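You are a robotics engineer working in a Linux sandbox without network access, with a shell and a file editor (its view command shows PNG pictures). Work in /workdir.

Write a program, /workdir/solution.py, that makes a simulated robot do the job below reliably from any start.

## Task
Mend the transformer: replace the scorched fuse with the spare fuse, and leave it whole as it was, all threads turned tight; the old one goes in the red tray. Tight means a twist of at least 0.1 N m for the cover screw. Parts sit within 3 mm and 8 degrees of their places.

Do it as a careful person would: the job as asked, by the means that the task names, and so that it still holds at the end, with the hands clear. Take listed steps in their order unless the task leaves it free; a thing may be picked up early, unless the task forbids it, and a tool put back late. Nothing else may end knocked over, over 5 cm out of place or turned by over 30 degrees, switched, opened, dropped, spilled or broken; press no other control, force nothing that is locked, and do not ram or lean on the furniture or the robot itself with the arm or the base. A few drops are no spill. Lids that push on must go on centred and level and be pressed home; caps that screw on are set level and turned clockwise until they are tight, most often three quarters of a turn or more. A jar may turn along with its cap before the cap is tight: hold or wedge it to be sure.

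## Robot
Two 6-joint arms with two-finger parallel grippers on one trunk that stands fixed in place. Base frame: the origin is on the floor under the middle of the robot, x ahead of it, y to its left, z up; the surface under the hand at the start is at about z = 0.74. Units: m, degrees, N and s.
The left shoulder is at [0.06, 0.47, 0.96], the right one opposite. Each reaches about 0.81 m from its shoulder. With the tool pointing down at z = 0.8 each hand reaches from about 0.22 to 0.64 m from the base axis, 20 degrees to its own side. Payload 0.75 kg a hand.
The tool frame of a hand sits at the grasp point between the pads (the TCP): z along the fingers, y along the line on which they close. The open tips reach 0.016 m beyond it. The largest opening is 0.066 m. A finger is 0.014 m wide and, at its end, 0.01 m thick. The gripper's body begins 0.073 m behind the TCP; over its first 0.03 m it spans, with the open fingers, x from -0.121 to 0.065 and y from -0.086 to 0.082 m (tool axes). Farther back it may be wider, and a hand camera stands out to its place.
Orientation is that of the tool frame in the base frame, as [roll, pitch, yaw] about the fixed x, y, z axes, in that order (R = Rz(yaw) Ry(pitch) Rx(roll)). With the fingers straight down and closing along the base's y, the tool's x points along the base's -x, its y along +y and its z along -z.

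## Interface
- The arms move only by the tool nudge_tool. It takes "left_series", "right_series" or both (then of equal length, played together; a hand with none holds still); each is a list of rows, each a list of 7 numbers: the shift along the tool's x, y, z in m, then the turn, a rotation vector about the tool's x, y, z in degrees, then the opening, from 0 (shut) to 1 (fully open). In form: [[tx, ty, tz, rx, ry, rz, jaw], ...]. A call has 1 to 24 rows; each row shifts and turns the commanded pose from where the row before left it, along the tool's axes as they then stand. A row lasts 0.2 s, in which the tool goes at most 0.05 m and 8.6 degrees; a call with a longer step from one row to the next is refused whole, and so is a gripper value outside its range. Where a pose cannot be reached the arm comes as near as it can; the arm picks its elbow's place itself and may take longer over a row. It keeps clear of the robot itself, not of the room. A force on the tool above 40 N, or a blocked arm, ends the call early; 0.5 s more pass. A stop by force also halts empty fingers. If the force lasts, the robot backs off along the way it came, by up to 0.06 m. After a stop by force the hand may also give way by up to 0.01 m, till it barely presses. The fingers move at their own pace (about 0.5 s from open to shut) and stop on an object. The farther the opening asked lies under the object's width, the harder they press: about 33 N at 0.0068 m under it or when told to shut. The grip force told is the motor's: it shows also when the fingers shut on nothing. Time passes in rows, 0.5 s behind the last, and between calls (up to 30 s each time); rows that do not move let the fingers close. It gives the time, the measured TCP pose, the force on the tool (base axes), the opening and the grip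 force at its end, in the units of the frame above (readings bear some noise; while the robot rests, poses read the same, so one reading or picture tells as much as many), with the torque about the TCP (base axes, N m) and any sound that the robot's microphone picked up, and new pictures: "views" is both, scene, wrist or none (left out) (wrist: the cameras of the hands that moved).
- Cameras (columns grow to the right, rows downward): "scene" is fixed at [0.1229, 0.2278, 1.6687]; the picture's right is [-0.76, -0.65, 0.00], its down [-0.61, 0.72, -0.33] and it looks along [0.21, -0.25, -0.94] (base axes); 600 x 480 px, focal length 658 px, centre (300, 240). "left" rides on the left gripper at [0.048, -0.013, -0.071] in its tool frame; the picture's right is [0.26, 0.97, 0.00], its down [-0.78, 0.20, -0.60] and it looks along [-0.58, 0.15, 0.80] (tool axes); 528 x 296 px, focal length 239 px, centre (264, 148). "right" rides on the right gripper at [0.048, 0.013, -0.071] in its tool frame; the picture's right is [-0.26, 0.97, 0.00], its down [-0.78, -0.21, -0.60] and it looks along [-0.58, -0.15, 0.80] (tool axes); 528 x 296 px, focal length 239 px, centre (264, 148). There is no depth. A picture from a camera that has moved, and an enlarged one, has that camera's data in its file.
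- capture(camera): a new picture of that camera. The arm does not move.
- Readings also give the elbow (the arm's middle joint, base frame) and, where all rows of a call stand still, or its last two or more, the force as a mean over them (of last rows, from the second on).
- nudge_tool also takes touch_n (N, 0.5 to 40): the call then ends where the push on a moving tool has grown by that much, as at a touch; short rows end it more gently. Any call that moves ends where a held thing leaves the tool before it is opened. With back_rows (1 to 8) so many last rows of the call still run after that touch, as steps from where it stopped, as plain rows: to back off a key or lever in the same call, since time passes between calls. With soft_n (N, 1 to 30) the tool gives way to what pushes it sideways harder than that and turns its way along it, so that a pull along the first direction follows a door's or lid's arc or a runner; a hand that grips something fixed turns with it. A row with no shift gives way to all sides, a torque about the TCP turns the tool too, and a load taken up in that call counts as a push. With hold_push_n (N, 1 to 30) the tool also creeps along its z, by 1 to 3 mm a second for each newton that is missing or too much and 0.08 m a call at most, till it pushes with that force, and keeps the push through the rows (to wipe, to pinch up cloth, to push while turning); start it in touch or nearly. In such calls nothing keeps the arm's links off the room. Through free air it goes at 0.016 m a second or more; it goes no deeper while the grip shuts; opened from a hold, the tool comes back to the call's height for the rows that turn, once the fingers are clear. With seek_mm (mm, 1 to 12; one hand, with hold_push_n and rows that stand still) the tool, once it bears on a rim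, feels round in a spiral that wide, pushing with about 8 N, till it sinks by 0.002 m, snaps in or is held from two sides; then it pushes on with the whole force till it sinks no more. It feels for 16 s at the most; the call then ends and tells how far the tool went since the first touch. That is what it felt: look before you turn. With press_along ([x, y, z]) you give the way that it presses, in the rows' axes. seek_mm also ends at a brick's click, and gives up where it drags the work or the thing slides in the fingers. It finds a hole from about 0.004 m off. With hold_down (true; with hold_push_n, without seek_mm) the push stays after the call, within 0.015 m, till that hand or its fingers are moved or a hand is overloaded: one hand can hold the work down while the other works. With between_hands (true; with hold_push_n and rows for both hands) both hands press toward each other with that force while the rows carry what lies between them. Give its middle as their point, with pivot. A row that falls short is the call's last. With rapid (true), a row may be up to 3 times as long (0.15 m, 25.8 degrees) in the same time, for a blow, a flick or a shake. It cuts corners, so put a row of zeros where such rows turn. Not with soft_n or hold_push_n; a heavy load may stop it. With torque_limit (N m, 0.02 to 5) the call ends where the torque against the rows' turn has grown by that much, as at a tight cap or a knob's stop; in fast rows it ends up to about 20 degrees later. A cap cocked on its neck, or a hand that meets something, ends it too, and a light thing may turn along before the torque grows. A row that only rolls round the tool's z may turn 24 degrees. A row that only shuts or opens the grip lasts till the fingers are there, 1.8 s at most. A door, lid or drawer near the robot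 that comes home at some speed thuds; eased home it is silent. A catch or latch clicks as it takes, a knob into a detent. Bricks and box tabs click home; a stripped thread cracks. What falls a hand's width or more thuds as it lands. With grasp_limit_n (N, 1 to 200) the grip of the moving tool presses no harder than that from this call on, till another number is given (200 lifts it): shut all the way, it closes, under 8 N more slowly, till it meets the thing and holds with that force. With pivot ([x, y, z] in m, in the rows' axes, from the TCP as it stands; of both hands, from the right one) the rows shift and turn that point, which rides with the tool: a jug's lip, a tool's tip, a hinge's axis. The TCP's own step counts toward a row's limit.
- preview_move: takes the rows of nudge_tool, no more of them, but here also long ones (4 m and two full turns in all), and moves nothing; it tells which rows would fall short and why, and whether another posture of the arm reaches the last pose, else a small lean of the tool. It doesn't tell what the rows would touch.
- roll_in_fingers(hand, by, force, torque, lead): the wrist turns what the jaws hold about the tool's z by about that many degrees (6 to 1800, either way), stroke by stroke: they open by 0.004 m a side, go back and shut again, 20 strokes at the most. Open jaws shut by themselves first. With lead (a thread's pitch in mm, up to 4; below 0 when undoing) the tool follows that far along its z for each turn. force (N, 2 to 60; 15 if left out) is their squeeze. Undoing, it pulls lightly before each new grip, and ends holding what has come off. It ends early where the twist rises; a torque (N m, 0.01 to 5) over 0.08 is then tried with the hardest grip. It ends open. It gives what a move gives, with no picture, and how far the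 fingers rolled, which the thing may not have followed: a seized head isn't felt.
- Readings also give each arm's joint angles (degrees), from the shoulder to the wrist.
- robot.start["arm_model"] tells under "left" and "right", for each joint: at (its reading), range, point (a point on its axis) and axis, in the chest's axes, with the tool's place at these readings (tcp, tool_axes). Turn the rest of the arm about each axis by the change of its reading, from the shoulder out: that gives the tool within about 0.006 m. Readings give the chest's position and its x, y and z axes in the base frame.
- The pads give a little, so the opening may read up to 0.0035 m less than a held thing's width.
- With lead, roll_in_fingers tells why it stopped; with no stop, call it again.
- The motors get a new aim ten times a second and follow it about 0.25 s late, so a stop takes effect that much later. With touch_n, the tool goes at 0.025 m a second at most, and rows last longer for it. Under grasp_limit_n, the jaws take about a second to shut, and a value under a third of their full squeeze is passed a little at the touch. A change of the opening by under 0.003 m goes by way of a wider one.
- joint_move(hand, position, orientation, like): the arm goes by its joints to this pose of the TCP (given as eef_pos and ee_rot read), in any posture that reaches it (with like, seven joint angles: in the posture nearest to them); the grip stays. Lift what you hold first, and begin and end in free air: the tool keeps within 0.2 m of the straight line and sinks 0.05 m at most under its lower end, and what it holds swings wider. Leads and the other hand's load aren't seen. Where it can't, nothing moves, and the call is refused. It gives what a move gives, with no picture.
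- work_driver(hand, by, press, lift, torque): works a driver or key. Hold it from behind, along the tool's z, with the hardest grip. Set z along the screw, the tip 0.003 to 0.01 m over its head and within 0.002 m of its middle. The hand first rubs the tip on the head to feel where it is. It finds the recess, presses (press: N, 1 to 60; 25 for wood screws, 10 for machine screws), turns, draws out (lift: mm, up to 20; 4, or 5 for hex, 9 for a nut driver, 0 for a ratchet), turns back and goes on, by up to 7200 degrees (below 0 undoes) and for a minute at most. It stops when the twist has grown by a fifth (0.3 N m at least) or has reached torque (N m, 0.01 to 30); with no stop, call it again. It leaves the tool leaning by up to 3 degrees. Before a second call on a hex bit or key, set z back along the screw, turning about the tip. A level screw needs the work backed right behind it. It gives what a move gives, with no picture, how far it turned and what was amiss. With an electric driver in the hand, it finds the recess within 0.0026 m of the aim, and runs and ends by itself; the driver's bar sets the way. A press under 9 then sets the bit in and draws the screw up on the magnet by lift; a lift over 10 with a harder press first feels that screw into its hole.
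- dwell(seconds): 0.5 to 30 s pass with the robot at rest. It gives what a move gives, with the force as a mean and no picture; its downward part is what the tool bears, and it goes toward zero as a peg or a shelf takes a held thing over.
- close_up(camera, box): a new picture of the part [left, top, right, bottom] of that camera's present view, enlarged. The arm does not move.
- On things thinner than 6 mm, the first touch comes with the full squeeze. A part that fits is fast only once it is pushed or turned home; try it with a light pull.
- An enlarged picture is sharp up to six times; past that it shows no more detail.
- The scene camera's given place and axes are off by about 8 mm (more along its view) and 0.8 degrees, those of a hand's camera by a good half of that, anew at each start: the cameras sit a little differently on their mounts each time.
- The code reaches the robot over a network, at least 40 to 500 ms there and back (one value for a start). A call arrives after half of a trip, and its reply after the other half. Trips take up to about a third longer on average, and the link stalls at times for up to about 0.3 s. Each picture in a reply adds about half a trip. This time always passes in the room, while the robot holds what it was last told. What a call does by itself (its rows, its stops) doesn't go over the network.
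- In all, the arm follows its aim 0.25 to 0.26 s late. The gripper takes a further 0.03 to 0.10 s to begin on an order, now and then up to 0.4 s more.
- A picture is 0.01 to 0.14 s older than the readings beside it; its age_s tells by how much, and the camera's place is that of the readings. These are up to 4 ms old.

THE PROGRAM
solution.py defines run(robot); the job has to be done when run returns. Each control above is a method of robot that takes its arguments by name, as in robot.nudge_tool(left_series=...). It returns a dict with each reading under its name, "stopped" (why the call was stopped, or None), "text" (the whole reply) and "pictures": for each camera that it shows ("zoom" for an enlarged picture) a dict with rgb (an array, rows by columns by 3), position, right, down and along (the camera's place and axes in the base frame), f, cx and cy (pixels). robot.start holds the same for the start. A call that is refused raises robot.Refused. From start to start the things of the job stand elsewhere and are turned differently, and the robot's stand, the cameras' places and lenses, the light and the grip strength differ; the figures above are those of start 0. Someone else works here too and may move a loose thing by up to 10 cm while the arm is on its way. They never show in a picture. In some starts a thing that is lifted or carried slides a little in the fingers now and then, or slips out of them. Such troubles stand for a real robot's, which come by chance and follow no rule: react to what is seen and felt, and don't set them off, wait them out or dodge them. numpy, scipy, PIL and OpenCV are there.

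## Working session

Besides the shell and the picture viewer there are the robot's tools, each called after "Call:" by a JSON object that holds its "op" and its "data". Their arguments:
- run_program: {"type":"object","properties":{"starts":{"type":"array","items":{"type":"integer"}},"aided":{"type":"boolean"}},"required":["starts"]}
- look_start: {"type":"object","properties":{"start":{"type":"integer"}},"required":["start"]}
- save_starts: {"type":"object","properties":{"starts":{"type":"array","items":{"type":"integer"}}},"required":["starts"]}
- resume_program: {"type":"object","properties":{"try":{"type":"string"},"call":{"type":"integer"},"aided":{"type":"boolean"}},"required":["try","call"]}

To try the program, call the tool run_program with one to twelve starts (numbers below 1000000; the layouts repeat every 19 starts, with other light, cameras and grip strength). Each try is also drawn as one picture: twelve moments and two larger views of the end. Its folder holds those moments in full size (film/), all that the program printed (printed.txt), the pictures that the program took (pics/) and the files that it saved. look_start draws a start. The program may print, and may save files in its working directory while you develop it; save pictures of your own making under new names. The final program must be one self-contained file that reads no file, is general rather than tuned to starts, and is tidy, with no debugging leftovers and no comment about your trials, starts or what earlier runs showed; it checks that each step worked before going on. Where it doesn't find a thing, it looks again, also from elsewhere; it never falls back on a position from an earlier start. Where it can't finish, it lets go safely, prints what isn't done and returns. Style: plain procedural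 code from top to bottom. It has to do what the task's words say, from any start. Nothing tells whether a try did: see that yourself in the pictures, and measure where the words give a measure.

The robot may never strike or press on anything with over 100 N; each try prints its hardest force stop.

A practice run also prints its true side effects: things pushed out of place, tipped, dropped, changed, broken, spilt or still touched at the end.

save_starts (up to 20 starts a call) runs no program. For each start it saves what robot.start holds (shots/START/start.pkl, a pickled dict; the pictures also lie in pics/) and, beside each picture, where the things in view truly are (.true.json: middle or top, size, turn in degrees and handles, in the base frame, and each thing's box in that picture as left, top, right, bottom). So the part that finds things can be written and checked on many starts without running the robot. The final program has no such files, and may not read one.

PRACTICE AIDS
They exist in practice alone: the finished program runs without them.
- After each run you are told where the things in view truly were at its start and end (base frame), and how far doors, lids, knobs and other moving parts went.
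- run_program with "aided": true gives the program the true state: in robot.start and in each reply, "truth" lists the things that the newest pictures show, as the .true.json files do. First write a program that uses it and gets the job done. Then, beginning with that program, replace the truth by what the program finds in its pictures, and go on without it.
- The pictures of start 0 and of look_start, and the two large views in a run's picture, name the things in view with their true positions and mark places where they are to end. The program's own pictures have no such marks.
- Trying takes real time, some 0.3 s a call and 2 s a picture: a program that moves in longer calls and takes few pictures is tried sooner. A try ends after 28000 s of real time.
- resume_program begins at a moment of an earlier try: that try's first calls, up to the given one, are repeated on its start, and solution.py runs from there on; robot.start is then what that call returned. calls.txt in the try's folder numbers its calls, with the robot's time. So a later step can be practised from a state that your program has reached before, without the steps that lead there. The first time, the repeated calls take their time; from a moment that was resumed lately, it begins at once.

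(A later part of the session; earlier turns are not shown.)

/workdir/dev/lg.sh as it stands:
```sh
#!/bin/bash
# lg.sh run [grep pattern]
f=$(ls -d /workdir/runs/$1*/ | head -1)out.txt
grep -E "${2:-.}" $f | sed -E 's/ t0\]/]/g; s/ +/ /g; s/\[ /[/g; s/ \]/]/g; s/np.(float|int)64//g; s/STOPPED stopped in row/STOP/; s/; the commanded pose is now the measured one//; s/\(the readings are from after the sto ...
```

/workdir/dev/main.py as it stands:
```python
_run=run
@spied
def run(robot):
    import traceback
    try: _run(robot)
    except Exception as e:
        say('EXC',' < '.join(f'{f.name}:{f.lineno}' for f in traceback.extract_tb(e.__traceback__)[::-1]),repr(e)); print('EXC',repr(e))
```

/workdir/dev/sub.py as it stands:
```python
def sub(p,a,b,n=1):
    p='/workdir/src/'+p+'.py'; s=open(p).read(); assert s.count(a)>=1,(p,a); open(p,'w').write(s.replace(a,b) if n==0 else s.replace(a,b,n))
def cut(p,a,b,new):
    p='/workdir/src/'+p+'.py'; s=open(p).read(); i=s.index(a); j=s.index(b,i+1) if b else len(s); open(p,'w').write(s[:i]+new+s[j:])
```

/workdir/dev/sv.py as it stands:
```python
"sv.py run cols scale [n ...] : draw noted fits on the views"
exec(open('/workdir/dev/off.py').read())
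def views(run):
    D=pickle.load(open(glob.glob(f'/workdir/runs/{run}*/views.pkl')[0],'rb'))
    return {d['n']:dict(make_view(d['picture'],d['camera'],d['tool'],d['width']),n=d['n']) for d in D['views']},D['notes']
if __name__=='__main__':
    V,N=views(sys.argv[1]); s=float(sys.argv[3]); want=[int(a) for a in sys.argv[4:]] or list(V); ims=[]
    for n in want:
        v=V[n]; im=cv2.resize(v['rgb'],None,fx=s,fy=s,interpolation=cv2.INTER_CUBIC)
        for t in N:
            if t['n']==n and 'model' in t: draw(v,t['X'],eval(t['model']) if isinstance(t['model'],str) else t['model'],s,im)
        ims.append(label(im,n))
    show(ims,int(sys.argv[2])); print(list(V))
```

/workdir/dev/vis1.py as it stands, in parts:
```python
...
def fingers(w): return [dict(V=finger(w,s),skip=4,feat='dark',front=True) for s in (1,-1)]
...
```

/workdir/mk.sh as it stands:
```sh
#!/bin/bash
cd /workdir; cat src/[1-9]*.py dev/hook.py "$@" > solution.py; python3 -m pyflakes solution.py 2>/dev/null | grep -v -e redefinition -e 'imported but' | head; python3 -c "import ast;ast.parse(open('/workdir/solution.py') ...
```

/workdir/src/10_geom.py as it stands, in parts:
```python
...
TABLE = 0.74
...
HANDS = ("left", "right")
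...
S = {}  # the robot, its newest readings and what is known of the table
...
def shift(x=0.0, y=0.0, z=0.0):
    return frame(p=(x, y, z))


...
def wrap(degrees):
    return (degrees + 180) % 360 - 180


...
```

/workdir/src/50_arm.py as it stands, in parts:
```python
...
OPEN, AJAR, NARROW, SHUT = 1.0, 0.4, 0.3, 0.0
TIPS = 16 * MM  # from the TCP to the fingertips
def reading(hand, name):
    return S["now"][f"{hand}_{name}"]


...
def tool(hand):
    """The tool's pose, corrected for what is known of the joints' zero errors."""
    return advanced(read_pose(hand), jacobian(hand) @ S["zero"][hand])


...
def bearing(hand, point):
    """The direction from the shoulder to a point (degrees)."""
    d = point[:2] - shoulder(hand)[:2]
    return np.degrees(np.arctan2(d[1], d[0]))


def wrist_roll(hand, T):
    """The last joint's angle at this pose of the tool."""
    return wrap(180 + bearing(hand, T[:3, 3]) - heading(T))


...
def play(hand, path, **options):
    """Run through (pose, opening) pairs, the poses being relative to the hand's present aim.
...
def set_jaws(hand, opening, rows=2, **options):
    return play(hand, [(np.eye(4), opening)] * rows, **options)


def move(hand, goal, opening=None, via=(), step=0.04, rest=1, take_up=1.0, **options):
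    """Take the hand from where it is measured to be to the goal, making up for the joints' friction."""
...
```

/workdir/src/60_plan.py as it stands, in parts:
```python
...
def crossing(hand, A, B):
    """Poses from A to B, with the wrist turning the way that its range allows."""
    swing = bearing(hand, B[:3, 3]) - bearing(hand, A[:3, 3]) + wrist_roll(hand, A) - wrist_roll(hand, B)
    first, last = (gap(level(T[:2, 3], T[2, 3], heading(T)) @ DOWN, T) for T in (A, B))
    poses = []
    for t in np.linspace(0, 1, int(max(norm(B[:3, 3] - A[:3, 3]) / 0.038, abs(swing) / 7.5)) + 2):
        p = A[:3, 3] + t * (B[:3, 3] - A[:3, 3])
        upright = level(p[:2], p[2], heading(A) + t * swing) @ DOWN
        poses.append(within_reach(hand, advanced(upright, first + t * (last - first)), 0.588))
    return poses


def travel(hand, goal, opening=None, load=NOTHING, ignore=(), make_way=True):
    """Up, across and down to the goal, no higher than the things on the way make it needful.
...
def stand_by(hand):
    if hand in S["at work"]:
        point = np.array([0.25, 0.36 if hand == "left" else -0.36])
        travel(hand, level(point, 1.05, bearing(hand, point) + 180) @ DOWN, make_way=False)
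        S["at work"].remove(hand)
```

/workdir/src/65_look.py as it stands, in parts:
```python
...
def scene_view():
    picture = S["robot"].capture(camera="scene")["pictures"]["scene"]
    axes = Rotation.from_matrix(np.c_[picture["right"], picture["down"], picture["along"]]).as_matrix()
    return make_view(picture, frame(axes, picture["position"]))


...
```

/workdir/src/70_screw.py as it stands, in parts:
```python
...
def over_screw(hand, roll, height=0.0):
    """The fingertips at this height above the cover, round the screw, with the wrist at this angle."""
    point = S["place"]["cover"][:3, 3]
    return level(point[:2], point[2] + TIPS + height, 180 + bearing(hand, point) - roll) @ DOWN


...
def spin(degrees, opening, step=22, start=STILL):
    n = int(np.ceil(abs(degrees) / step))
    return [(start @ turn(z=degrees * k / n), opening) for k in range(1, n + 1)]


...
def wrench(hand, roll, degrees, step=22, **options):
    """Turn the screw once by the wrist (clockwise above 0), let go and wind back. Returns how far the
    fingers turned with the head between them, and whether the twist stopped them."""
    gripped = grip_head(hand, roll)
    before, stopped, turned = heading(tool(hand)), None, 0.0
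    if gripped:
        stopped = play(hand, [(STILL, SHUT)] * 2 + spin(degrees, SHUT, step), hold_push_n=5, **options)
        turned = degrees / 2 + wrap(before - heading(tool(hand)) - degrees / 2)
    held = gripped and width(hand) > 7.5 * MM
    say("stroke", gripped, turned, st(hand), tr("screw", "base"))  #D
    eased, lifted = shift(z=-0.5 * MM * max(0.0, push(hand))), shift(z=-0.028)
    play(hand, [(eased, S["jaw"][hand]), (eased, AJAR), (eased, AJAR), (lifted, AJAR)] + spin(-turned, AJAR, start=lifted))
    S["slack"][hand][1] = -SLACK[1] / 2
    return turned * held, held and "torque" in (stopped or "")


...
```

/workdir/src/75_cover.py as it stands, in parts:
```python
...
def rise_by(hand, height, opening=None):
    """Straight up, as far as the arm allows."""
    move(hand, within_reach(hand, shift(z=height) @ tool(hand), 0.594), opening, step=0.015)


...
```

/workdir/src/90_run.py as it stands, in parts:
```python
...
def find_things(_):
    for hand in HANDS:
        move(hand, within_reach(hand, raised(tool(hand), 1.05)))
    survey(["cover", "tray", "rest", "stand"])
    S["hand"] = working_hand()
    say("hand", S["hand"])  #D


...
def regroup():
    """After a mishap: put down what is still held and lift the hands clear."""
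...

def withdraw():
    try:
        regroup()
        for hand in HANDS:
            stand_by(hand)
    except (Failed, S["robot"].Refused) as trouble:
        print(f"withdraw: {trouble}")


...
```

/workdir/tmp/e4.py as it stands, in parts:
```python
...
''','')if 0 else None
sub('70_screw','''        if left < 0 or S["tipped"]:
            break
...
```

```bash
cd /workdir; cat > tmp/e.py <<'E'
import sys; sys.path.insert(0,'dev')
from sub import *
sub('60_plan','''    """Poses from A to B, with the wrist turning the way that its range allows."""
    swing = bearing(hand, B[:3, 3]) - bearing(hand, A[:3, 3]) + wrist_roll(hand, A) - wrist_roll(hand, B)
''','''    """Poses from A, over the hand, to B, with the wrist turning the way that its range allows."""
    roll = reading(hand, "joint angles")[6]
    roll += wrap(wrist_roll(hand, A) - roll)
    swing = bearing(hand, B[:3, 3]) - bearing(hand, A[:3, 3]) + roll - wrist_roll(hand, B)
''')
sub('70_screw','''    play(hand, [(eased, S["jaw"][hand]), (eased, AJAR), (eased, AJAR), (lifted, AJAR)] + spin(-turned, AJAR, start=lifted))
''','''    release = [(eased, S["jaw"][hand]), (eased, AJAR), (eased, AJAR), (lifted, AJAR)]
    if play(hand, release + spin(-turned, AJAR, start=lifted)):
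        set_jaws(hand, AJAR)
        travel(hand, over_screw(hand, roll, 0.028))
''')
sub('70_screw','''    if gripped:
        stopped =''','''    if gripped:
        stopped =''')
sub('90_run','''def withdraw():
    try:
        regroup()
        for hand in HANDS:
            stand_by(hand)
    except (Failed, S["robot"].Refused) as trouble:
        print(f"withdraw: {trouble}")
''','''def let_go():
    """Lower whatever is still held until it bears, and open the fingers."""
    for hand in list(S["load"]):
        move(hand, shift(z=TABLE + TIPS - tool(hand)[2, 3]) @ tool(hand), step=0.005, touch_n=15)
        set_jaws(hand, OPEN)
        del S["load"][hand]
        rise_by(hand, 0.06)


def clear_hands():
    for hand in HANDS:
        stand_by(hand)


def withdraw():
    for action in (regroup, let_go, clear_hands):
        try:
            action()
        except (Failed, S["robot"].Refused) as trouble:
            print(f"{action.__name__}: {trouble}")
''')
sub('65_look','''    for hand in HANDS:
        stand_by(hand)
    views = [scene_view()]''','''    clear_hands()
    views = [scene_view()]''')
sub('90_run','''def clear_hands():
    for hand in HANDS:
        stand_by(hand)


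''','')
sub('60_plan','''        S["at work"].remove(hand)
''','''        S["at work"].remove(hand)


def clear_hands():
    for hand in HANDS:
        stand_by(hand)
''')
E
python3 tmp/e.py; tail -c 300 src/60_plan.py | cat -A | tail -12; ./mk.sh dev/main.py; cat src/40_detect.py src/20_models.py
```

```text
    if hand in S["at work"]:$
        point = np.array([0.25, 0.36 if hand == "left" else -0.36])$
        travel(hand, level(point, 1.05, bearing(hand, point) + 180) @ DOWN, make_way=False)$
        S["at work"].remove(hand)$
$
$
def clear_hands():$
    for hand in HANDS:$
        stand_by(hand)$
$
$
$
# ---------------------------------------------------------------- finding things by colour and shape

# z: height of the model's origin; area: what shows in its colour from above (m^2); period: of its symmetry (degrees)
THINGS = {"cover": dict(model=COVER, colour="blue", z=TABLE + 60 * MM, area=0.0071, period=180),
          "tray": dict(model=TRAY, colour="red", z=TABLE + 24 * MM, area=0.0088, period=180),
          "rest": dict(model=BOARD + FUSE, colour="wood", z=TABLE + 24 * MM, area=0.0032, period=360),
          "stand": dict(model=STAND, colour="wood", z=TABLE + 66 * MM, area=0.0064, period=90),
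          "base": dict(model=BASE, colour="dark", z=TABLE + 60 * MM, area=0.005, period=360),
          "spare": dict(model=FUSE, colour="light fleck", z=TABLE + 5.3 * MM, area=0.00025, period=180),
          "scorched": dict(model=SCORCHED, colour="dark fleck", z=TABLE + 5.3 * MM, area=0.0004, period=180)}


def colour_mask(view, name):
    c = view["colour"]
    total = c.sum(2) + 0.15
    r, g, b = (c[..., i] / total for i in range(3))
    if name == "dark":
        return (total < 1.9) & (b - r < 0.04)
    if name == "light fleck":
        return (total > 1.25 * cv2.medianBlur((25 * total).clip(0, 255).astype(np.uint8), 51) / 25) & (abs(r - b) < 0.06)
    if name == "dark fleck":
        return total < 0.68 * cv2.medianBlur((25 * total).clip(0, 255).astype(np.uint8), 51) / 25
    if name == "blue":
        return b - r > 0.075
    if name == "red":
        return (r - g > 0.14) & (g - b < 0.09)
    return (r - b > 0.085) & (r - g < 0.16) & (g - b > 0.035)


def on_table(point):
    return 0.1 < point[0] < 0.75 and abs(point[1]) < 0.7


def shape_mask(view, X, parts):
    mask = np.zeros_like(view["hidden"])
    for part in parts:
        fill_hull(mask, project(view, at(X, part["points"])))
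    return mask


def colour_match(view, X, model, mask, fill):
    """How well the colour fills the thing's outline and stops there, from 0 to 1."""
    shape = shape_mask(view, X, model[:1])
    free = (view["hidden"] == 0) & (shape_mask(view, X, model[1:]) == 0)
    inside = (shape > 0) & free
    ring = (cv2.dilate(shape, np.ones((13, 13), np.uint8)) > cv2.dilate(shape, np.ones((7, 7), np.uint8))) & free
    if inside.sum() < 30 or ring.sum() < 30:
        return 0.0
    return min(1.0, mask[inside].mean() / fill) * max(0.0, 1 - 2 * mask[ring].mean())


def likeness(view, name, guess, mask):
    """Fit the thing from the guess; returns how well it then matches the view, and its pose."""
    model = THINGS[name]["model"]
    X, share = fit([view], model, guess, [0.02, 0.02, 0.008, 2, 2, 15], (6, 4, 3, 2))
    if name == "rest":  # the white fuse tells one end from the other
        X = max((X, X @ shift(x=2 * model[0]["points"][:, 0].mean()) @ turn(z=180)),
                key=lambda Y: sample(view["colour"], project(view, at(Y, FUSE[0]["points"] / 2)))[:, 2].mean())
        X, share = fit([view], model, X, [0.005, 0.005, 0.005, 2, 2, 5], (3, 2))
    seen = len(contours(view, X, model)[0]) / max(1, len(contours(view, X, model, everywhere=True)[0]))
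    if name == "spare":  # round and shiny, it is light on one side only
        return np.sqrt(share * seen) * colour_match(view, X, model, mask, 0.6), X
    if name == "base":  # of many colours, it is known by its edges alone
        return share * np.sqrt(seen), X
    return share * np.sqrt(seen) * colour_match(view, X, model, mask, 1.0), X


def sightings(view, name):
    """Every place where the view may show the thing, as (score, pose)."""
    thing = THINGS[name]
    model, mask = thing["model"], colour_mask(view, thing["colour"])
    middle, length = model[0]["points"].mean(0), np.ptp(model[0]["points"][:, 0])
    count, _, stats, centres = cv2.connectedComponentsWithStats(
        cv2.morphologyEx(mask.astype(np.uint8), cv2.MORPH_OPEN, np.ones((3, 3), np.uint8)))
    found = []
    for i in range(1, count):
        spot = ground(view, centres[i], thing["z"] + middle[2])
        C = at(inv(view["camera"]), spot)
        size = stats[i, cv2.CC_STAT_AREA] * (C[2] / view["f"]) ** 2 / thing["area"]
        if on_table(spot) and 0.2 < size < 3.5:
            X, _ = search(view, model, shift(*spot - middle), 0.03, range(0, thing["period"], 12))
            found.append(max((likeness(view, name, X @ shift(x=slide * length), mask) for slide in (0, -0.15, 0.15)),
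                             key=lambda sighting: sighting[0]))
    return found
# ---------------------------------------------------------------- shapes of the things (mm)

WARMTH = {"brass": 2, "copper": 2, "wood": 2, "red": 3, "orange": 3, "blue": -2}
LIGHTNESS = {"black": 0, "iron": 1, "plate": 2, "metal": 2, "white": 4}


def corners(x0, x1, y0, y1, z0, z1, r=0.0):
    (x0, x1), (y0, y1) = sorted((x0, x1)), sorted((y0, y1))
    return np.array([[x, y, z] for x in (x0 + r, x1 - r) for y in (y0 + r, y1 - r) for z in (z0 + r, z1 - r)])


def prism(r, z0, z1, sides=20):
    angles = np.arange(sides) * 2 * np.pi / sides
    return np.array([[r * np.cos(a), r * np.sin(a), z] for a in angles for z in (z0, z1)])


def solid(points, stuff, r=0.0, outlined=True):
    """The convex hull of the points, rounded off by r."""
    planes = np.unique(ConvexHull(points * MM).equations.round(7), axis=0)
    planes[:, 3] -= r * MM
    return dict(points=points * MM, planes=planes, stuff=stuff, r=r * MM, outlined=outlined)


def block(x0, x1, y0, y1, z0, z1, stuff, r=0.0, outlined=True):
    return solid(corners(x0, x1, y0, y1, z0, z1, r), stuff, r, outlined)


def rounded_plan(x, y, r, z0, z1):
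    return np.vstack([prism(r, z0, z1, 12) + [sx * (x - r), sy * (y - r), 0] for sx in (1, -1) for sy in (1, -1)])


def placed(model, T, **changes):
    return [dict(part, points=at(T, part["points"]), planes=part["planes"] @ inv(T), **changes) for part in model]


def finger_tip(width, side, length):
    return np.array([[x + dx * d, side * (width / MM / 2 + y + dy * d), 16 - d] for d in (0, length)
                     for x, dx in ((8.9, 0.206), (-0.9, -0.312)) for y, dy in ((0, 0.077), (1.45, 0.431))]) * MM


# The transformer's frame: origin in the middle of the seated cover's top, x toward the terminal block.
SEAT = shift(37.4 * MM, 0, -28 * MM)  # the fuse in its clips
COVER = [block(-65.5, 65.5, -27, 27, -55, 0, "blue", 1.5)]
HEAD = [solid(np.r_[prism(5.5, 2.2, 2.8), prism(4, 2.8, 4)], "metal")]  # of the cover screw, less its mirroring side
BASE = [block(-68, 96, -29, 29, -60, -55, "plate"),
        solid(np.r_[corners(-62.5, 62.5, -23.5, 23.5, -55, -49), corners(-60.3, 60.3, -21.3, 21.3, -49, -47)], "black"),
        solid(prism(5.7, -47, -3, 6), "brass"),
        block(-57.6, -11.2, -9, 9, -47, -8, "iron"),
        block(-53, -17, -21, 21, -45, -17, "copper", 6, outlined=False),
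        block(73, 92, -22, 22, -55, -42, "white", outlined=False)]
for end in (1, -1):
    BASE += [block(37.4 + end * 10.2, 37.4 + end * 22.8, -8.1, 8.1, -47, -33, "white", 0.6),
             block(37.4 + end * 19.85, 37.4 + end * 21.75, -7.5, 7.5, -33, -26.3, "brass", 0.3),
             block(37.4 + end * 11.8, 37.4 + end * 20.3, 5.65, 7.5, -33, -26.3, "brass", 0.3),
             block(37.4 + end * 11.8, 37.4 + end * 20.3, -5.65, -7.5, -33, -26.3, "brass", 0.3)]
FUSE = [solid(prism(r, x0, x1)[:, [2, 0, 1]], stuff)
        for r, x0, x1, stuff in ((5.0, -10.4, 10.4, "white"), (5.3, 10.4, 19, "metal"), (5.3, -19, -10.4, "metal"))]
PLAIN_FUSE = [solid(prism(5.2, -19, 19)[:, [2, 0, 1]], "metal")]  # for when its caps look as light as its body
SCORCHED = [solid(prism(5.2, -19, 19)[:, [2, 0, 1]], "black")]
BOARD = [block(-27.3, 62.7, -20, 20, -24, -12, "wood")]  # the fuse rest, from the middle of the fuse on it
TRAY = [solid(rounded_plan(55, 40, 10, -24, 0), "red")]
STAND = [block(-40, 40, -40, 40, -66, 0, "wood")]
```

Call:
{"op": "run_program", "data": {"starts": [48,49,50,51,52,53,54,55,56], "aided": true}}

```text
start 48: the program ran to its end; ended at 688 s after 457 calls; force stops 0; side effects: none; picture: runs/040_start48/film.png
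truly, at the start (base frame, m): transformer base middle [0.283, -0.21, 0.768], turned -112.0 degrees; blue transformer cover middle [0.288, -0.197, 0.772], turned -112.0 degrees; spare fuse middle [0.244, -0.001, 0.764], turned -100.0 degrees; cover screw middle [0.288, -0.197, 0.796], turned -112.0 degrees; red tray top [0.347, -0.044, 0.744], turned -88.0 degrees; wooden fuse rest middle [0.242, -0.019, 0.751], turned -100.0 degrees; red tray middle [0.347, -0.044, 0.752], turned -88.0 degrees; transformer leaflet middle [0.599, -0.066, 0.873], turned -98.0 degrees
truly, at the end (base frame, m): transformer base middle [0.293, -0.202, 0.768], turned -114.0 degrees; blue transformer cover middle [0.299, -0.189, 0.772], turned -114.0 degrees; spare fuse middle [0.284, -0.222, 0.772], turned -114.0 degrees; cover screw middle [0.299, -0.189, 0.796], turned -17.0 degrees; scorched fuse middle [0.349, -0.048, 0.749], turned -125.0 degrees; red tray top [0.347, -0.044, 0.744], turned -88.0 degrees; orange screwdriver middle [0.295, -0.407, 0.85], turned -113.0 degrees; wooden tool stand middle [0.297, -0.402, 0.773], turned -107.0 degrees; cream cord switch middle [0.42, 0.55, 0.748], turned -20.0 degrees; brown mailer right inner wall middle [0.295, 0.631, 0.741], turned to 0.0 degrees (shut 90.0, open 0.0); brown mailer right wall top middle [0.295, 0.67, 0.741], turned to 0.0 degrees (shut 90.0, open 0.0)
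truly, parts that move: brown mailer right inner wall turns from 90 (shut) to 0 (open) degrees: 0 at the start, 0 to 0 on the way, 0 at the end; brown mailer right wall top turns from 90 (shut) to 0 (open) degrees: 0 at the start, 0 to 0 on the way, 0 at the end
open_transformer: the cover meets something on its way down

start 49: the program ran to its end; ended at 752 s after 581 calls; force stops 1, the hardest at 40 N; side effects: none; picture: runs/040_start49/film.png
truly, at the start (base frame, m): transformer base middle [0.451, -0.101, 0.768], turned -116.0 degrees; blue transformer cover middle [0.457, -0.089, 0.772], turned -116.0 degrees; spare fuse middle [0.34, 0.084, 0.764], turned -98.0 degrees; cover screw middle [0.457, -0.089, 0.796], turned -116.0 degrees; red tray top [0.321, -0.056, 0.744], turned 91.0 degrees; orange screwdriver middle [0.464, -0.275, 0.85], turned -129.0 degrees; wooden tool stand middle [0.467, -0.271, 0.773], turned -123.0 degrees; red tray middle [0.321, -0.056, 0.752], turned 91.0 degrees; wooden fuse rest middle [0.339, 0.066, 0.751], turned -98.0 degrees; transformer leaflet middle [0.695, -0.025, 0.873], turned -73.0 degrees
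truly, at the end (base frame, m): transformer base middle [0.445, -0.108, 0.768], turned -117.0 degrees; blue transformer cover middle [0.324, -0.232, 0.767], turned -77.0 degrees; spare fuse middle [0.434, -0.129, 0.772], turned -117.0 degrees; cover screw middle [0.41, -0.079, 0.748], turned -161.0 degrees; scorched fuse middle [0.328, -0.055, 0.749], turned -121.0 degrees; red tray top [0.321, -0.056, 0.744], turned 91.0 degrees; orange screwdriver middle [0.464, -0.275, 0.85], turned -129.0 degrees; wooden tool stand middle [0.467, -0.271, 0.773], turned -123.0 degrees; wooden fuse rest middle [0.339, 0.066, 0.751], turned -98.0 degrees; red tray middle [0.321, -0.056, 0.752], turned 91.0 degrees
open_transformer: the cover slipped out of the fingers
close_transformer: the cover screw is not to be seen
close_transformer: the cover screw is not to be seen
close_transformer: the cover screw is not to be seen
close_transformer: the cover screw is not to be seen
close_transformer: the cover screw is not to be seen
close_transformer: the cover screw is not to be seen
Not done: put the cover back; tighten the cover screw

start 50: the program ran to its end; ended at 774 s after 468 calls; force stops 0; side effects: none; picture: runs/040_start50/film.png
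truly, at the start (base frame, m): blue transformer cover middle [0.24, -0.211, 0.772], turned -82.0 degrees; spare fuse middle [0.319, 0.141, 0.764], turned -111.0 degrees; cover screw middle [0.24, -0.211, 0.796], turned -82.0 degrees; red tray top [0.351, -0.036, 0.744], turned -117.0 degrees; red tray middle [0.351, -0.036, 0.752], turned -117.0 degrees; orange screwdriver middle [0.404, -0.3, 0.85], turned -73.0 degrees; wooden fuse rest middle [0.313, 0.124, 0.751], turned -111.0 degrees; transformer leaflet middle [0.609, -0.085, 0.873], turned -93.0 degrees; wooden tool stand middle [0.402, -0.295, 0.773], turned -67.0 degrees
truly, at the end (base frame, m): transformer base middle [0.243, -0.217, 0.768], turned -85.0 degrees; blue transformer cover middle [0.242, -0.204, 0.772], turned -85.0 degrees; spare fuse middle [0.244, -0.239, 0.772], turned -85.0 degrees; cover screw middle [0.241, -0.203, 0.796], turned 99.0 degrees; scorched fuse middle [0.35, -0.034, 0.749], turned -129.0 degrees; red tray top [0.351, -0.036, 0.744], turned -117.0 degrees; orange screwdriver middle [0.404, -0.3, 0.85], turned -73.0 degrees; wooden tool stand middle [0.402, -0.295, 0.773], turned -67.0 degrees; wooden fuse rest middle [0.313, 0.124, 0.751], turned -111.0 degrees

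start 51: the program ran to its end; ended at 1593 s after 861 calls; force stops 3, the hardest at 40 N; side effects: none; picture: runs/040_start51/film.png
truly, at the start (base frame, m): transformer base middle [0.284, -0.315, 0.768], turned -72.0 degrees; blue transformer cover middle [0.279, -0.302, 0.772], turned -72.0 degrees; spare fuse middle [0.224, -0.074, 0.764], turned -97.0 degrees; cover screw middle [0.279, -0.302, 0.796], turned -72.0 degrees; red tray top [0.44, -0.02, 0.744], turned -90.0 degrees; wooden fuse rest middle [0.223, -0.092, 0.751], turned -97.0 degrees; red tray middle [0.44, -0.02, 0.752], turned -90.0 degrees; orange screwdriver middle [0.445, -0.488, 0.85], turned -122.0 degrees; wooden tool stand middle [0.448, -0.483, 0.773], turned -116.0 degrees; transformer leaflet middle [0.649, -0.125, 0.873], turned -77.0 degrees
truly, at the end (base frame, m): transformer base middle [0.292, -0.31, 0.768], turned -78.0 degrees; blue transformer cover middle [0.289, -0.297, 0.772], turned -78.0 degrees; spare fuse middle [0.297, -0.333, 0.772], turned -78.0 degrees; cover screw middle [0.289, -0.296, 0.796], turned 9.0 degrees; scorched fuse middle [0.44, -0.008, 0.749], turned -126.0 degrees; red tray top [0.44, -0.02, 0.744], turned -90.0 degrees; orange screwdriver middle [0.445, -0.488, 0.85], turned -122.0 degrees; wooden tool stand middle [0.448, -0.483, 0.773], turned -116.0 degrees; brown mailer right inner wall middle [0.345, 0.581, 0.741], turned to 0.0 degrees (shut 90.0, open 0.0); cream cord switch middle [0.47, 0.5, 0.748], turned -20.0 degrees; wooden fuse rest middle [0.223, -0.092, 0.751], turned -97.0 degrees; brown mailer right wall top middle [0.345, 0.62, 0.741], turned to 0.0 degrees (shut 90.0, open 0.0); brown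 mailer right front ear middle [0.248, 0.672, 0.741], turned to -0.0 degrees (shut 90.0, open 0.0); brown mailer right outer wall middle [0.345, 0.66, 0.741], turned to -0.0 degrees (shut 90.0, open 0.0)
truly, parts that move: brown mailer right inner wall turns from 90 (shut) to 0 (open) degrees: 0 at the start, 0 to 0 on the way, 0 at the end; brown mailer right wall top turns from 90 (shut) to 0 (open) degrees: 0 at the start, 0 to 0 on the way, 0 at the end; brown mailer right front ear turns from 90 (shut) to 0 (open) degrees: -0 at the start, -0 to -0 on the way, -0 at the end; brown mailer right outer wall turns from 90 (shut) to 0 (open) degrees: -0 at the start, -0 to -0 on the way, -0 at the end
tighten_screw: the cover screw seems to have tipped over
tighten_screw: the cover screw is not to be seen
tighten_screw: the cover screw does not get tight

start 52: the program ran to its end; ended at 911 s after 460 calls; force stops 0; side effects: none; picture: runs/040_start52/film.png
truly, at the start (base frame, m): transformer base middle [0.408, -0.093, 0.768], turned -114.0 degrees; blue transformer cover middle [0.414, -0.08, 0.772], turned -114.0 degrees; spare fuse middle [0.403, 0.129, 0.764], turned -84.0 degrees; cover screw middle [0.414, -0.08, 0.796], turned -114.0 degrees; red tray top [0.274, 0.178, 0.744], turned -1.0 degrees; orange screwdriver middle [0.43, -0.301, 0.85], turned -122.0 degrees; red tray middle [0.274, 0.178, 0.752], turned -1.0 degrees; wooden fuse rest middle [0.406, 0.111, 0.751], turned -84.0 degrees; wooden tool stand middle [0.433, -0.296, 0.773], turned -116.0 degrees; transformer leaflet middle [0.674, -0.037, 0.873], turned -109.0 degrees
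truly, at the end (base frame, m): transformer base middle [0.403, -0.098, 0.768], turned -115.0 degrees; blue transformer cover middle [0.291, -0.084, 0.767], turned -115.0 degrees; spare fuse middle [0.245, 0.065, 0.745], turned 84.0 degrees; cover screw middle [0.291, -0.084, 0.791], turned -3.0 degrees; scorched fuse middle [0.286, 0.187, 0.749], turned -109.0 degrees; red tray top [0.274, 0.178, 0.744], turned -1.0 degrees; red tray middle [0.274, 0.178, 0.752], turned -1.0 degrees; wooden fuse rest middle [0.404, 0.112, 0.751], turned -84.0 degrees; wooden tool stand middle [0.433, -0.296, 0.773], turned -116.0 degrees; transformer leaflet middle [0.674, -0.037, 0.873], turned -109.0 degrees
fit_spare: the fingers missed the spare fuse
fit_spare: cannot find the base
fit_spare: the fingers missed the spare fuse
fit_spare: cannot find the rest
fit_spare: cannot find the rest
fit_spare: the fingers missed the spare fuse
Not done: fit the spare fuse; put the cover back; tighten the cover screw

start 53: the program ran to its end; ended at 709 s after 430 calls; force stops 0; side effects: none; picture: runs/040_start53/film.png
truly, at the start (base frame, m): transformer base middle [0.338, -0.156, 0.768], turned -155.0 degrees; blue transformer cover middle [0.351, -0.15, 0.772], turned -155.0 degrees; spare fuse middle [0.23, 0.092, 0.764], turned -98.0 degrees; cover screw middle [0.351, -0.15, 0.796], turned -155.0 degrees; red tray top [0.37, -0.002, 0.744], turned 8.0 degrees; orange screwdriver middle [0.39, -0.296, 0.85], turned -127.0 degrees; red tray middle [0.37, -0.002, 0.752], turned 8.0 degrees; wooden fuse rest middle [0.228, 0.074, 0.751], turned -98.0 degrees; wooden tool stand middle [0.393, -0.291, 0.773], turned -121.0 degrees; transformer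 leaflet middle [0.585, -0.172, 0.873], turned -83.0 degrees
truly, at the end (base frame, m): transformer base middle [0.333, -0.156, 0.768], turned -155.0 degrees; blue transformer cover middle [0.346, -0.15, 0.772], turned -155.0 degrees; spare fuse middle [0.311, -0.166, 0.772], turned -155.0 degrees; cover screw middle [0.345, -0.15, 0.796], turned -70.0 degrees; scorched fuse middle [0.383, 0.0, 0.749], turned -124.0 degrees; red tray top [0.37, -0.002, 0.744], turned 7.0 degrees; orange screwdriver middle [0.39, -0.296, 0.85], turned -127.0 degrees; wooden tool stand middle [0.393, -0.291, 0.773], turned -121.0 degrees; cream cord switch middle [0.42, 0.6, 0.748], turned -20.0 degrees; wooden fuse rest middle [0.228, 0.074, 0.751], turned -98.0 degrees; transformer leaflet middle [0.585, -0.172, 0.873], turned -83.0 degrees; brown mailer right inner wall middle [0.295, 0.681, 0.741], turned to 0.0 degrees (shut 90.0, open 0.0)
truly, parts that move: brown mailer right inner wall turns from 90 (shut) to 0 (open) degrees: 0 at the start, 0 to 0 on the way, 0 at the end

start 54: the program ran to its end; ended at 1158 s after 787 calls; force stops 0; side effects: none; picture: runs/040_start54/film.png
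truly, at the start (base frame, m): transformer base middle [0.228, -0.049, 0.768], turned -83.0 degrees; blue transformer cover middle [0.226, -0.036, 0.772], turned -83.0 degrees; spare fuse middle [0.382, 0.23, 0.764], turned -110.0 degrees; cover screw middle [0.226, -0.036, 0.796], turned -83.0 degrees; red tray top [0.371, 0.047, 0.744], turned -148.0 degrees; orange screwdriver middle [0.299, -0.253, 0.85], turned -77.0 degrees; wooden fuse rest middle [0.376, 0.213, 0.751], turned -110.0 degrees; wooden tool stand middle [0.298, -0.248, 0.773], turned -71.0 degrees; red tray middle [0.371, 0.047, 0.752], turned -148.0 degrees; transformer leaflet middle [0.602, 0.091, 0.873], turned -96.0 degrees
truly, at the end (base frame, m): transformer base middle [0.227, -0.053, 0.768], turned -82.0 degrees; blue transformer cover middle [0.225, -0.039, 0.772], turned -82.0 degrees; cover screw middle [0.225, -0.039, 0.796], turned -82.0 degrees; scorched fuse middle [0.376, 0.043, 0.749], turned -55.0 degrees; red tray top [0.371, 0.047, 0.744], turned -148.0 degrees; red tray middle [0.371, 0.047, 0.752], turned -148.0 degrees; orange screwdriver middle [0.299, -0.253, 0.85], turned -77.0 degrees; wooden tool stand middle [0.298, -0.248, 0.773], turned -71.0 degrees; wooden fuse rest middle [0.376, 0.213, 0.751], turned -110.0 degrees; transformer leaflet middle [0.602, 0.091, 0.873], turned -96.0 degrees
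close_transformer: the cover does not go down over the base with its screw in the post
close_transformer: the cover does not go down over the base with its screw in the post
close_transformer: the cover does not go down over the base with its screw in the post

start 55: the program ran to its end; ended at 710 s after 452 calls; force stops 0; side effects: none; picture: runs/040_start55/film.png
truly, at the start (base frame, m): transformer base middle [0.27, -0.075, 0.768], turned -117.0 degrees; blue transformer cover middle [0.276, -0.062, 0.772], turned -117.0 degrees; spare fuse middle [0.239, 0.098, 0.764], turned -83.0 degrees; red tray top [0.338, 0.14, 0.744], turned -108.0 degrees; orange screwdriver middle [0.281, -0.327, 0.85], turned -64.0 degrees; wooden tool stand middle [0.278, -0.323, 0.773], turned -58.0 degrees; red tray middle [0.338, 0.14, 0.752], turned -108.0 degrees; wooden fuse rest middle [0.242, 0.081, 0.751], turned -83.0 degrees; transformer leaflet middle [0.619, -0.046, 0.873], turned -75.0 degrees
truly, at the end (base frame, m): transformer base middle [0.27, -0.077, 0.768], turned -120.0 degrees; blue transformer cover middle [0.277, -0.065, 0.772], turned 60.0 degrees; spare fuse middle [0.259, -0.096, 0.772], turned -120.0 degrees; cover screw middle [0.277, -0.065, 0.796], turned 105.0 degrees; scorched fuse middle [0.343, 0.145, 0.749], turned -147.0 degrees; red tray top [0.338, 0.14, 0.744], turned -108.0 degrees; orange screwdriver middle [0.281, -0.327, 0.85], turned -64.0 degrees; wooden tool stand middle [0.278, -0.323, 0.773], turned -58.0 degrees; red tray middle [0.338, 0.14, 0.752], turned -108.0 degrees; cream cord switch middle [0.42, 0.6, 0.748], turned -20.0 degrees; wooden fuse rest middle [0.242, 0.081, 0.751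], turned -83.0 degrees; brown mailer right inner wall middle [0.295, 0.681, 0.741], turned to 0.0 degrees (shut 90.0, open 0.0)
truly, parts that move: brown mailer right inner wall turns from 90 (shut) to 0 (open) degrees: 0 at the start, 0 to 0 on the way, 0 at the end
open_transformer: the cover slipped out of the fingers

start 56: the program ran to its end; ended at 597 s after 386 calls; force stops 0; side effects: none; picture: runs/040_start56/film.png
truly, at the start (base frame, m): transformer base middle [0.35, -0.175, 0.768], turned -81.0 degrees; blue transformer cover middle [0.348, -0.161, 0.772], turned -81.0 degrees; spare fuse middle [0.202, 0.078, 0.764], turned -53.0 degrees; cover screw middle [0.348, -0.161, 0.796], turned -81.0 degrees; red tray top [0.345, 0.021, 0.744], turned 81.0 degrees; red tray middle [0.345, 0.021, 0.752], turned 81.0 degrees; orange screwdriver middle [0.339, -0.375, 0.85], turned -74.0 degrees; wooden fuse rest middle [0.214, 0.064, 0.751], turned -53.0 degrees; wooden tool stand middle [0.337, -0.37, 0.773], turned -68.0 degrees; transformer leaflet middle [0.597, -0.15, 0.873], turned -98.0 degrees
truly, at the end (base frame, m): transformer base middle [0.348, -0.18, 0.768], turned -81.0 degrees; blue transformer cover middle [0.252, -0.202, 0.767], turned -80.0 degrees; spare fuse middle [0.202, 0.078, 0.764], turned -53.0 degrees; cover screw middle [0.252, -0.202, 0.791], turned 30.0 degrees; scorched fuse middle [0.346, 0.023, 0.749], turned -125.0 degrees; red tray top [0.345, 0.021, 0.744], turned 81.0 degrees; orange screwdriver middle [0.339, -0.375, 0.85], turned -74.0 degrees; wooden tool stand middle [0.337, -0.37, 0.773], turned -68.0 degrees; cream cord switch middle [0.42, 0.55, 0.748], turned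 -20.0 degrees; brown mailer right inner wall middle [0.295, 0.631, 0.741], turned to 0.0 degrees (shut 90.0, open 0.0); wooden fuse rest middle [0.214, 0.064, 0.751], turned -53.0 degrees; brown mailer right wall top middle [0.295, 0.67, 0.741], turned to 0.0 degrees (shut 90.0, open 0.0)
truly, parts that move: brown mailer right inner wall turns from 90 (shut) to 0 (open) degrees: 0 at the start, 0 to 0 on the way, 0 at the end; brown mailer right wall top turns from 90 (shut) to 0 (open) degrees: 0 at the start, 0 to 0 on the way, 0 at the end
fit_spare: the spare is not where it was
fit_spare: the fingers missed the spare fuse
fit_spare: the fingers missed the spare fuse
fit_spare: the fingers missed the spare fuse
fit_spare: the fingers missed the spare fuse
fit_spare: the fingers missed the spare fuse
Not done: fit the spare fuse; put the cover back; tighten the cover screw
```

```bash
cd /workdir; dev/lg.sh 040_start56 . 190 | sed -n '/MARK fit_spare/,$p' | head -48
```

```text
197 t298 MARK fit_spare
197 t298 travel right [.36 -.19 .86] z .856 room .025
199 t300 locate .874 [4.7 -2.2 -.6 -. -.6 -.2]
199 t300 locate .471 [-5. 2.1 -.4 .1 .6 -.2]
199 t300 travel right [.36 -.2 .83] z .86 room .023
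201 t303 locate .819 [-.2 -1.3 .1 . -. -.1]
202 t303 locate .815 [. -. . -. -. .]
202 t303 base [.34 -.16 .8] -75.893 [base [.348, -.18, .768] y-81]
202 t303 travel right [.23 .05 .88] z .86 room .023
204 t306 recognise rest [(0.67)] [.2 .08 .76]
204 t306 travel right [.2 .08 .82] z .82 room .025
206 t308 locate .756 [2.2 2.6 1.6 -2.3 -. -.1]
206 t308 travel right [.21 .09 .81] z .82 room .024
208 t309 locate .65 [8.3 . . -.1 . -.1]
212 t312 locate .617 [.4 -.7 -1.2 .1 .2 .1]
214 t313 locate .361 [-. -.1 -.1 .7 .3 .1]
214 t313 at fuse [4.91 2.97 -36.18] F=[-3.2, -12.6, 2.5] Tz=0.0 w=29.6 
217 t320 locate .342 [-.1 -. -.1 .7 .2 -.]
217 t320 at fuse [4.23 2.35 -36.22] F=[-1.6, -7.3, 2.0] Tz=0.01 w=29.6 
220 t326 locate .296 [-. .3 -.1 .3 .2 -.1]
220 t326 TROUBLE fit_spare the spare is not where it was [cover [.252, -.202, .767] y-80] [base [.348, -.18, .768] y-81] [screw [.252, -.202, .791] y30] [spare [.202, .078, .764] y-53 t9] [s
222 t329 travel right [.35 -.2 .86] z .848 room .025
224 t332 locate .888 [-1.2 10.1 .2 1.8 .4 .9]
224 t332 locate .544 [-.7 -10.2 .1 -1.8 .1 .9]
224 t332 travel right [.36 -.19 .83] z .86 room .023
226 t334 locate .81 [1. -1.3 -.5 .4 -.2 -.1]
227 t334 locate .813 [-. .1 .1 . . -.]
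227 t334 base [.35 -.16 .8] -75.818 [base [.348, -.18, .768] y-81]
227 t334 travel right [.24 .06 .87] z .86 room .023
229 t337 recognise rest [(0.58)] [.2 .08 .76]
229 t337 travel right [.2 .08 .82] z .823 room .025
231 t339 locate .737 [-3.3 1.1 -.2 -1.9 .3 -.1]
231 t339 travel right [.21 .09 .81] z .82 room .024
233 t341 locate .762 [-.6 . -.7 -.1 -.1 -.]
237 t344 locate .733 [.1 -.9 -.5 . -.1 -.]
239 t345 locate .498 [.8 -.9 1.3 .8 -.8 .3]
239 t345 at fuse [7.71 1.43 -34.81] F=[-4.6, -16.2, 2.0] Tz=0.01 w=29.5 
242 t351 locate .507 [.5 .2 1.3 .7 -.4 -.3]
242 t351 at fuse [6.45 1.1 -33.22] F=[-4.0, -12.9, 1.3] Tz=0.02 w=29.5 
244 t357 locate .473 [.3 .1 .4 .5 -.4 -.]
244 t357 at fuse [5.82 1. -32.7] F=[-2.9, -9.9, 1.5] Tz=0.05 w=29.5 
246 t362 locate .512 [-. .2 -.4 .7 -.5 -.]
246 t362 at fuse [5.92 1.1 -32.81] F=[-1.6, -7.4, 1.4] Tz=0.0 w=29.5 
248 t369 travel right [.25 -.36 1.05] z .82 room .024
250 t373 travel left [.3 .32 1.08] z 1.059 room .025
252 t376 travel left [.3 .12 1.08] z 1.073 room .025
254 t378 travel left [.25 .36 1.05] z 1.05 room .025
255 t380 travel right [.3 -.32 1.08] z 1.061 room .025
```

```bash
cd /workdir; dev/lg.sh 040_start52 . 170 | sed -n '/MARK fit_spare/,$p' | grep -v travel | head -64
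```

```text
168 t304 MARK fit_spare
168 t304 relay .017 left 0 [.24 .07]
171 t318 recognise rest [(0.88)] [.4 .13 .76]
173 t321 locate .892 [-1.5 1. -.4 1.6 -.9 .1]
175 t323 locate .893 [. 1.4 -.4 . .1 .1]
177 t325 locate .906 [-.3 .7 .1 .1 .2 .1]
179 t327 locate .856 [.2 .5 -.3 .2 .3 -.1]
179 t327 at fuse [.62 -1.13 -1.3] F=[-3.1, 3.1, 2.9] Tz=0.01 w=30.1 
180 t328 gripped spare [spare [.402, .129, .764] y-84 t3]
182 t330 fuse in hand spare .684 .975 [.8 -.1 1.2 -. .7 .4] [.27 .08 11.05]
187 t341 laid [.7 -.4 14.5 .1 .2 .1] F=[-.4, -.4, 3.5] Tz=-.05 w=8.5 
190 t345 lies [spare [.245, .065, .745] y84 t24]
194 t352 locate .888 [6.2 -.4 .1 .3 .6 -.]
194 t352 locate .44 [-14.8 .5 .5 -.5 . -.]
196 t355 locate .855 [-.5 -.3 .3 -.3 -.5 .1]
197 t355 locate .849 [-.1 . .2 -. . .]
197 t355 base [.41 -.08 .8] -113.859 [base [.403, -.098, .768] y-115]
199 t358 recognise spare [(0.76), (0.74), (0.56), (0.56), (0.24), (0.12)] [.17 .04 .75]
201 t362 recognise spare [(0.76), (0.76), (0.53), (0.53), (0.24), (0.13)] [.17 .04 .74]
203 t366 locate .688 [-22.8 -.3 -.6 . . -.1]
207 t370 locate .345 [-.9 . -.1 -. . .2]
209 t372 locate .325 [-1.2 -.2 .1 -. . .1]
209 t372 at fuse [75.82 -117.67 -64.25] F=[7.5, -13.4, 8.3] Tz=-.84 w=29.6 
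215 t397 locate .329 [2.7 .1 -.1 -. . -.]
215 t397 at fuse [72.69 -117.65 -63.65] F=[8.6, -11.3, 7.4] Tz=-.87 w=29.6 
221 t422 locate .329 [1.9 .1 .2 -. . .1]
221 t422 at fuse [70.69 -117.29 -62.68] F=[9.9, -10.1, 7.0] Tz=-.84 w=29.6 
227 t447 locate .329 [.8 -. . -. . .]
227 t447 at fuse [69.77 -117.08 -62.35] F=[8.7, -10.4, 6.3] Tz=-.96 w=29.6 
233 t472 TROUBLE fit_spare the fingers missed the spare fuse [cover [.291, -.084, .767] y-115] [base [.403, -.098, .768] y-115] [screw [.291, -.084, .791] y-3] [spare [.2
237 t477 locate .397 [.5 -.8 1.9 .4 .9 1.5]
237 t477 locate .308 [-8.6 6.1 4.1 .6 -.9 .1]
252 t491 recognise base [(0.21), (0.18), (0.14), (0.13)] [.6 -.22 .8]
266 t508 recognise base [(0.22), (0.16), (0.15), (0.15), (0.15), (0.12)] [.6 -.22 .8]
266 t508 TROUBLE fit_spare cannot find the base [cover [.291, -.084, .767] y-115] [base [.403, -.098, .768] y-115] [screw [.291, -.084, .791] y-3] [spare [.245, .065, .74
268 t518 locate .635 [-.5 2.4 -.2 -.3 .1 -.7]
268 t518 locate .229 [.1 .6 -.6 .1 . 1.1]
270 t520 locate .634 [-.1 . . . -.2 -.1]
271 t520 locate .63 [.1 -.1 -. . . .1]
271 t520 base [.42 -.08 .8] -114.512 [base [.403, -.098, .768] y-115]
273 t522 recognise spare [(0.48), (0.43), (0.18), (0.09), (0.0), (0.0)] [.36 -.01 .75]
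288 t538 recognise spare [(0.7), (0.69), (0.55), (0.53), (0.52), (0.52)] [.24 .07 .75]
290 t553 recognise spare [(0.49), (0.2), (0.05), (0.01), (0.0), (0.0)] [.19 .05 .76]
305 t569 recognise spare [(0.72), (0.71), (0.58), (0.55), (0.55), (0.55)] [.24 .07 .74]
307 t584 recognise spare [(0.57), (0.23), (0.02), (0.0), (0.0), (0.0)] [.19 .05 .76]
309 t588 locate .75 [-12. 2.3 3.4 . . -.5]
313 t592 locate .75 [-.1 .1 .1 -. . .1]
315 t594 locate .731 [-3.4 -2.2 -3.7 -. .1 -.1]
315 t594 at fuse [73.96 -106.56 -54.31] F=[9.3, -7.7, -1.5] Tz=-1.02 w=30.0 
320 t616 locate .736 [-1.4 -.9 -1.2 -. .1 .]
320 t616 at fuse [75.48 -106.9 -55.72] F=[13.0, -2.0, -.3] Tz=-1.04 w=30.0 
325 t639 locate .738 [-1.1 -.1 -.4 -. .1 -.]
325 t639 at fuse [76.15 -106.79 -56.12] F=[11.1, -3.7, -.9] Tz=-1.05 w=30.0 
331 t663 locate .732 [-.4 -.2 -.2 -. .1 .]
331 t663 at fuse [76.46 -106.84 -56.42] F=[11.4, -4.3, -1.6] Tz=-1.05 w=30.0 
337 t688 TROUBLE fit_spare the fingers missed the spare fuse [cover [.291, -.084, .767] y-115] [base [.403, -.098, .768] y-115] [screw [.291, -.084, .791] y-3] [spare [.2
339 t690 relay .017 left 0 [.24 .07]
342 t696 recognise rest [] None
358 t711 recognise rest [(0.21), (0.17), (0.1), (0.08), (0.08), (0.04)] [.42 .11 .76]
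372 t726 recognise rest [(0.18), (0.16), (0.1), (0.09), (0.06), (0.03)] [.42 .11 .76]
372 t726 TROUBLE fit_spare cannot find the rest [cover [.291, -.084, .767] y-115] [base [.403, -.098, .768] y-115] [screw [.291, -.084, .791] y-3] [spare [.245, .065, .74
372 t726 relay .017 left 0 [.24 .07]
374 t734 recognise rest [] None
390 t749 recognise rest [(0.21), (0.18), (0.1), (0.09), (0.07), (0.03)] [.42 .11 .76]
```

```bash
cd /workdir; python3 dev/sv.py 040_start52 2 1.2 199 201 203 288 && cp tmp/v.png tmp/a.png; python3 dev/sv.py 040_start56 2 1.2 206 212
```

```text
[5, 9, 14, 17, 19, 20, 23, 25, 26, 30, 31, 39, 40, 47, 48, 54, 55, 62, 63, 70, 71, 77, 78, 86, 87, 94, 95, 105, 106, 114, 115, 123, 124, 127, 128, 130, 132, 136, 141, 144, 146, 148, 153, 155, 158, 160, 163, 165, 167, 170, 173, 175, 177, 178, 180, 182, 184, 191, 197, 199, 201, 202, 204, 206, 208, 212, 214, 217, 220, 224, 226, 227, 229, 231, 233, 237, 239, 242, 244, 246, 250, 254, 259, 262, 264, 265, 267, 269, 273, 275, 278, 281, 284, 291, 293, 294, 296, 298, 302, 304, 307, 310, 313, 320, 322, 323, 325, 327, 329, 333, 335, 338, 341, 343, 349, 351, 352, 354, 356, 358, 362, 364, 367, 370, 372, 376, 380, 385]Traceback (most recent call last):
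  File "/workdir/dev/sv.py", line 9, in <module>
    v=V[n]; im=cv2.resize(v['rgb'],None,fx=s,fy=s,interpolation=cv2.INTER_CUBIC)
      ~^^^
KeyError: 288
```

View /workdir/tmp/a.png

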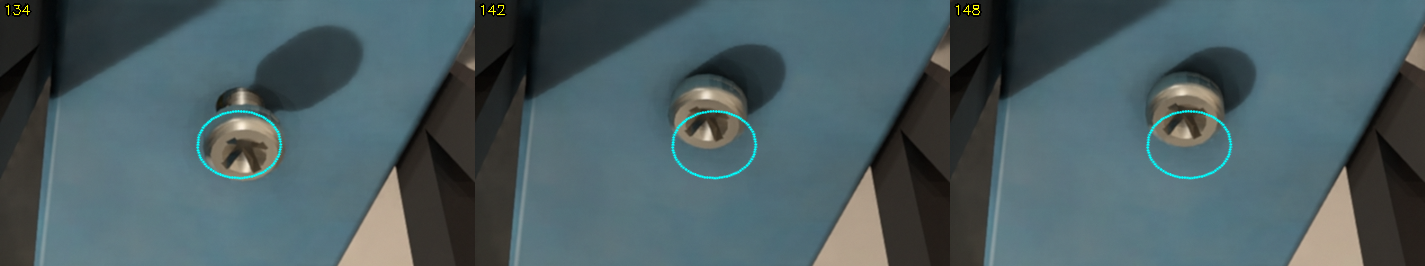

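```bash
cd /workdir; sed -i 's/^print(.*)$//' dev/sv.py; cat dev/sv.py | head -20; python3 dev/sv.py 040_start52 2 1.1 199 201 203 237 >/dev/null && cp tmp/v.png tmp/a.png
```

```text
"sv.py run cols scale [n ...] : draw noted fits on the views"
exec(open('/workdir/dev/off.py').read())
def views(run):
    D=pickle.load(open(glob.glob(f'/workdir/runs/{run}*/views.pkl')[0],'rb'))
    return {d['n']:dict(make_view(d['picture'],d['camera'],d['tool'],d['width']),n=d['n']) for d in D['views']},D['notes']
if __name__=='__main__':
    V,N=views(sys.argv[1]); s=float(sys.argv[3]); want=[int(a) for a in sys.argv[4:]] or list(V); ims=[]
    for n in want:
        v=V[n]; im=cv2.resize(v['rgb'],None,fx=s,fy=s,interpolation=cv2.INTER_CUBIC)
        for t in N:
            if t['n']==n and 'model' in t: draw(v,t['X'],eval(t['model']) if isinstance(t['model'],str) else t['model'],s,im)
        ims.append(label(im,n))
    show(ims,int(sys.argv[2])); print(list(V))
```

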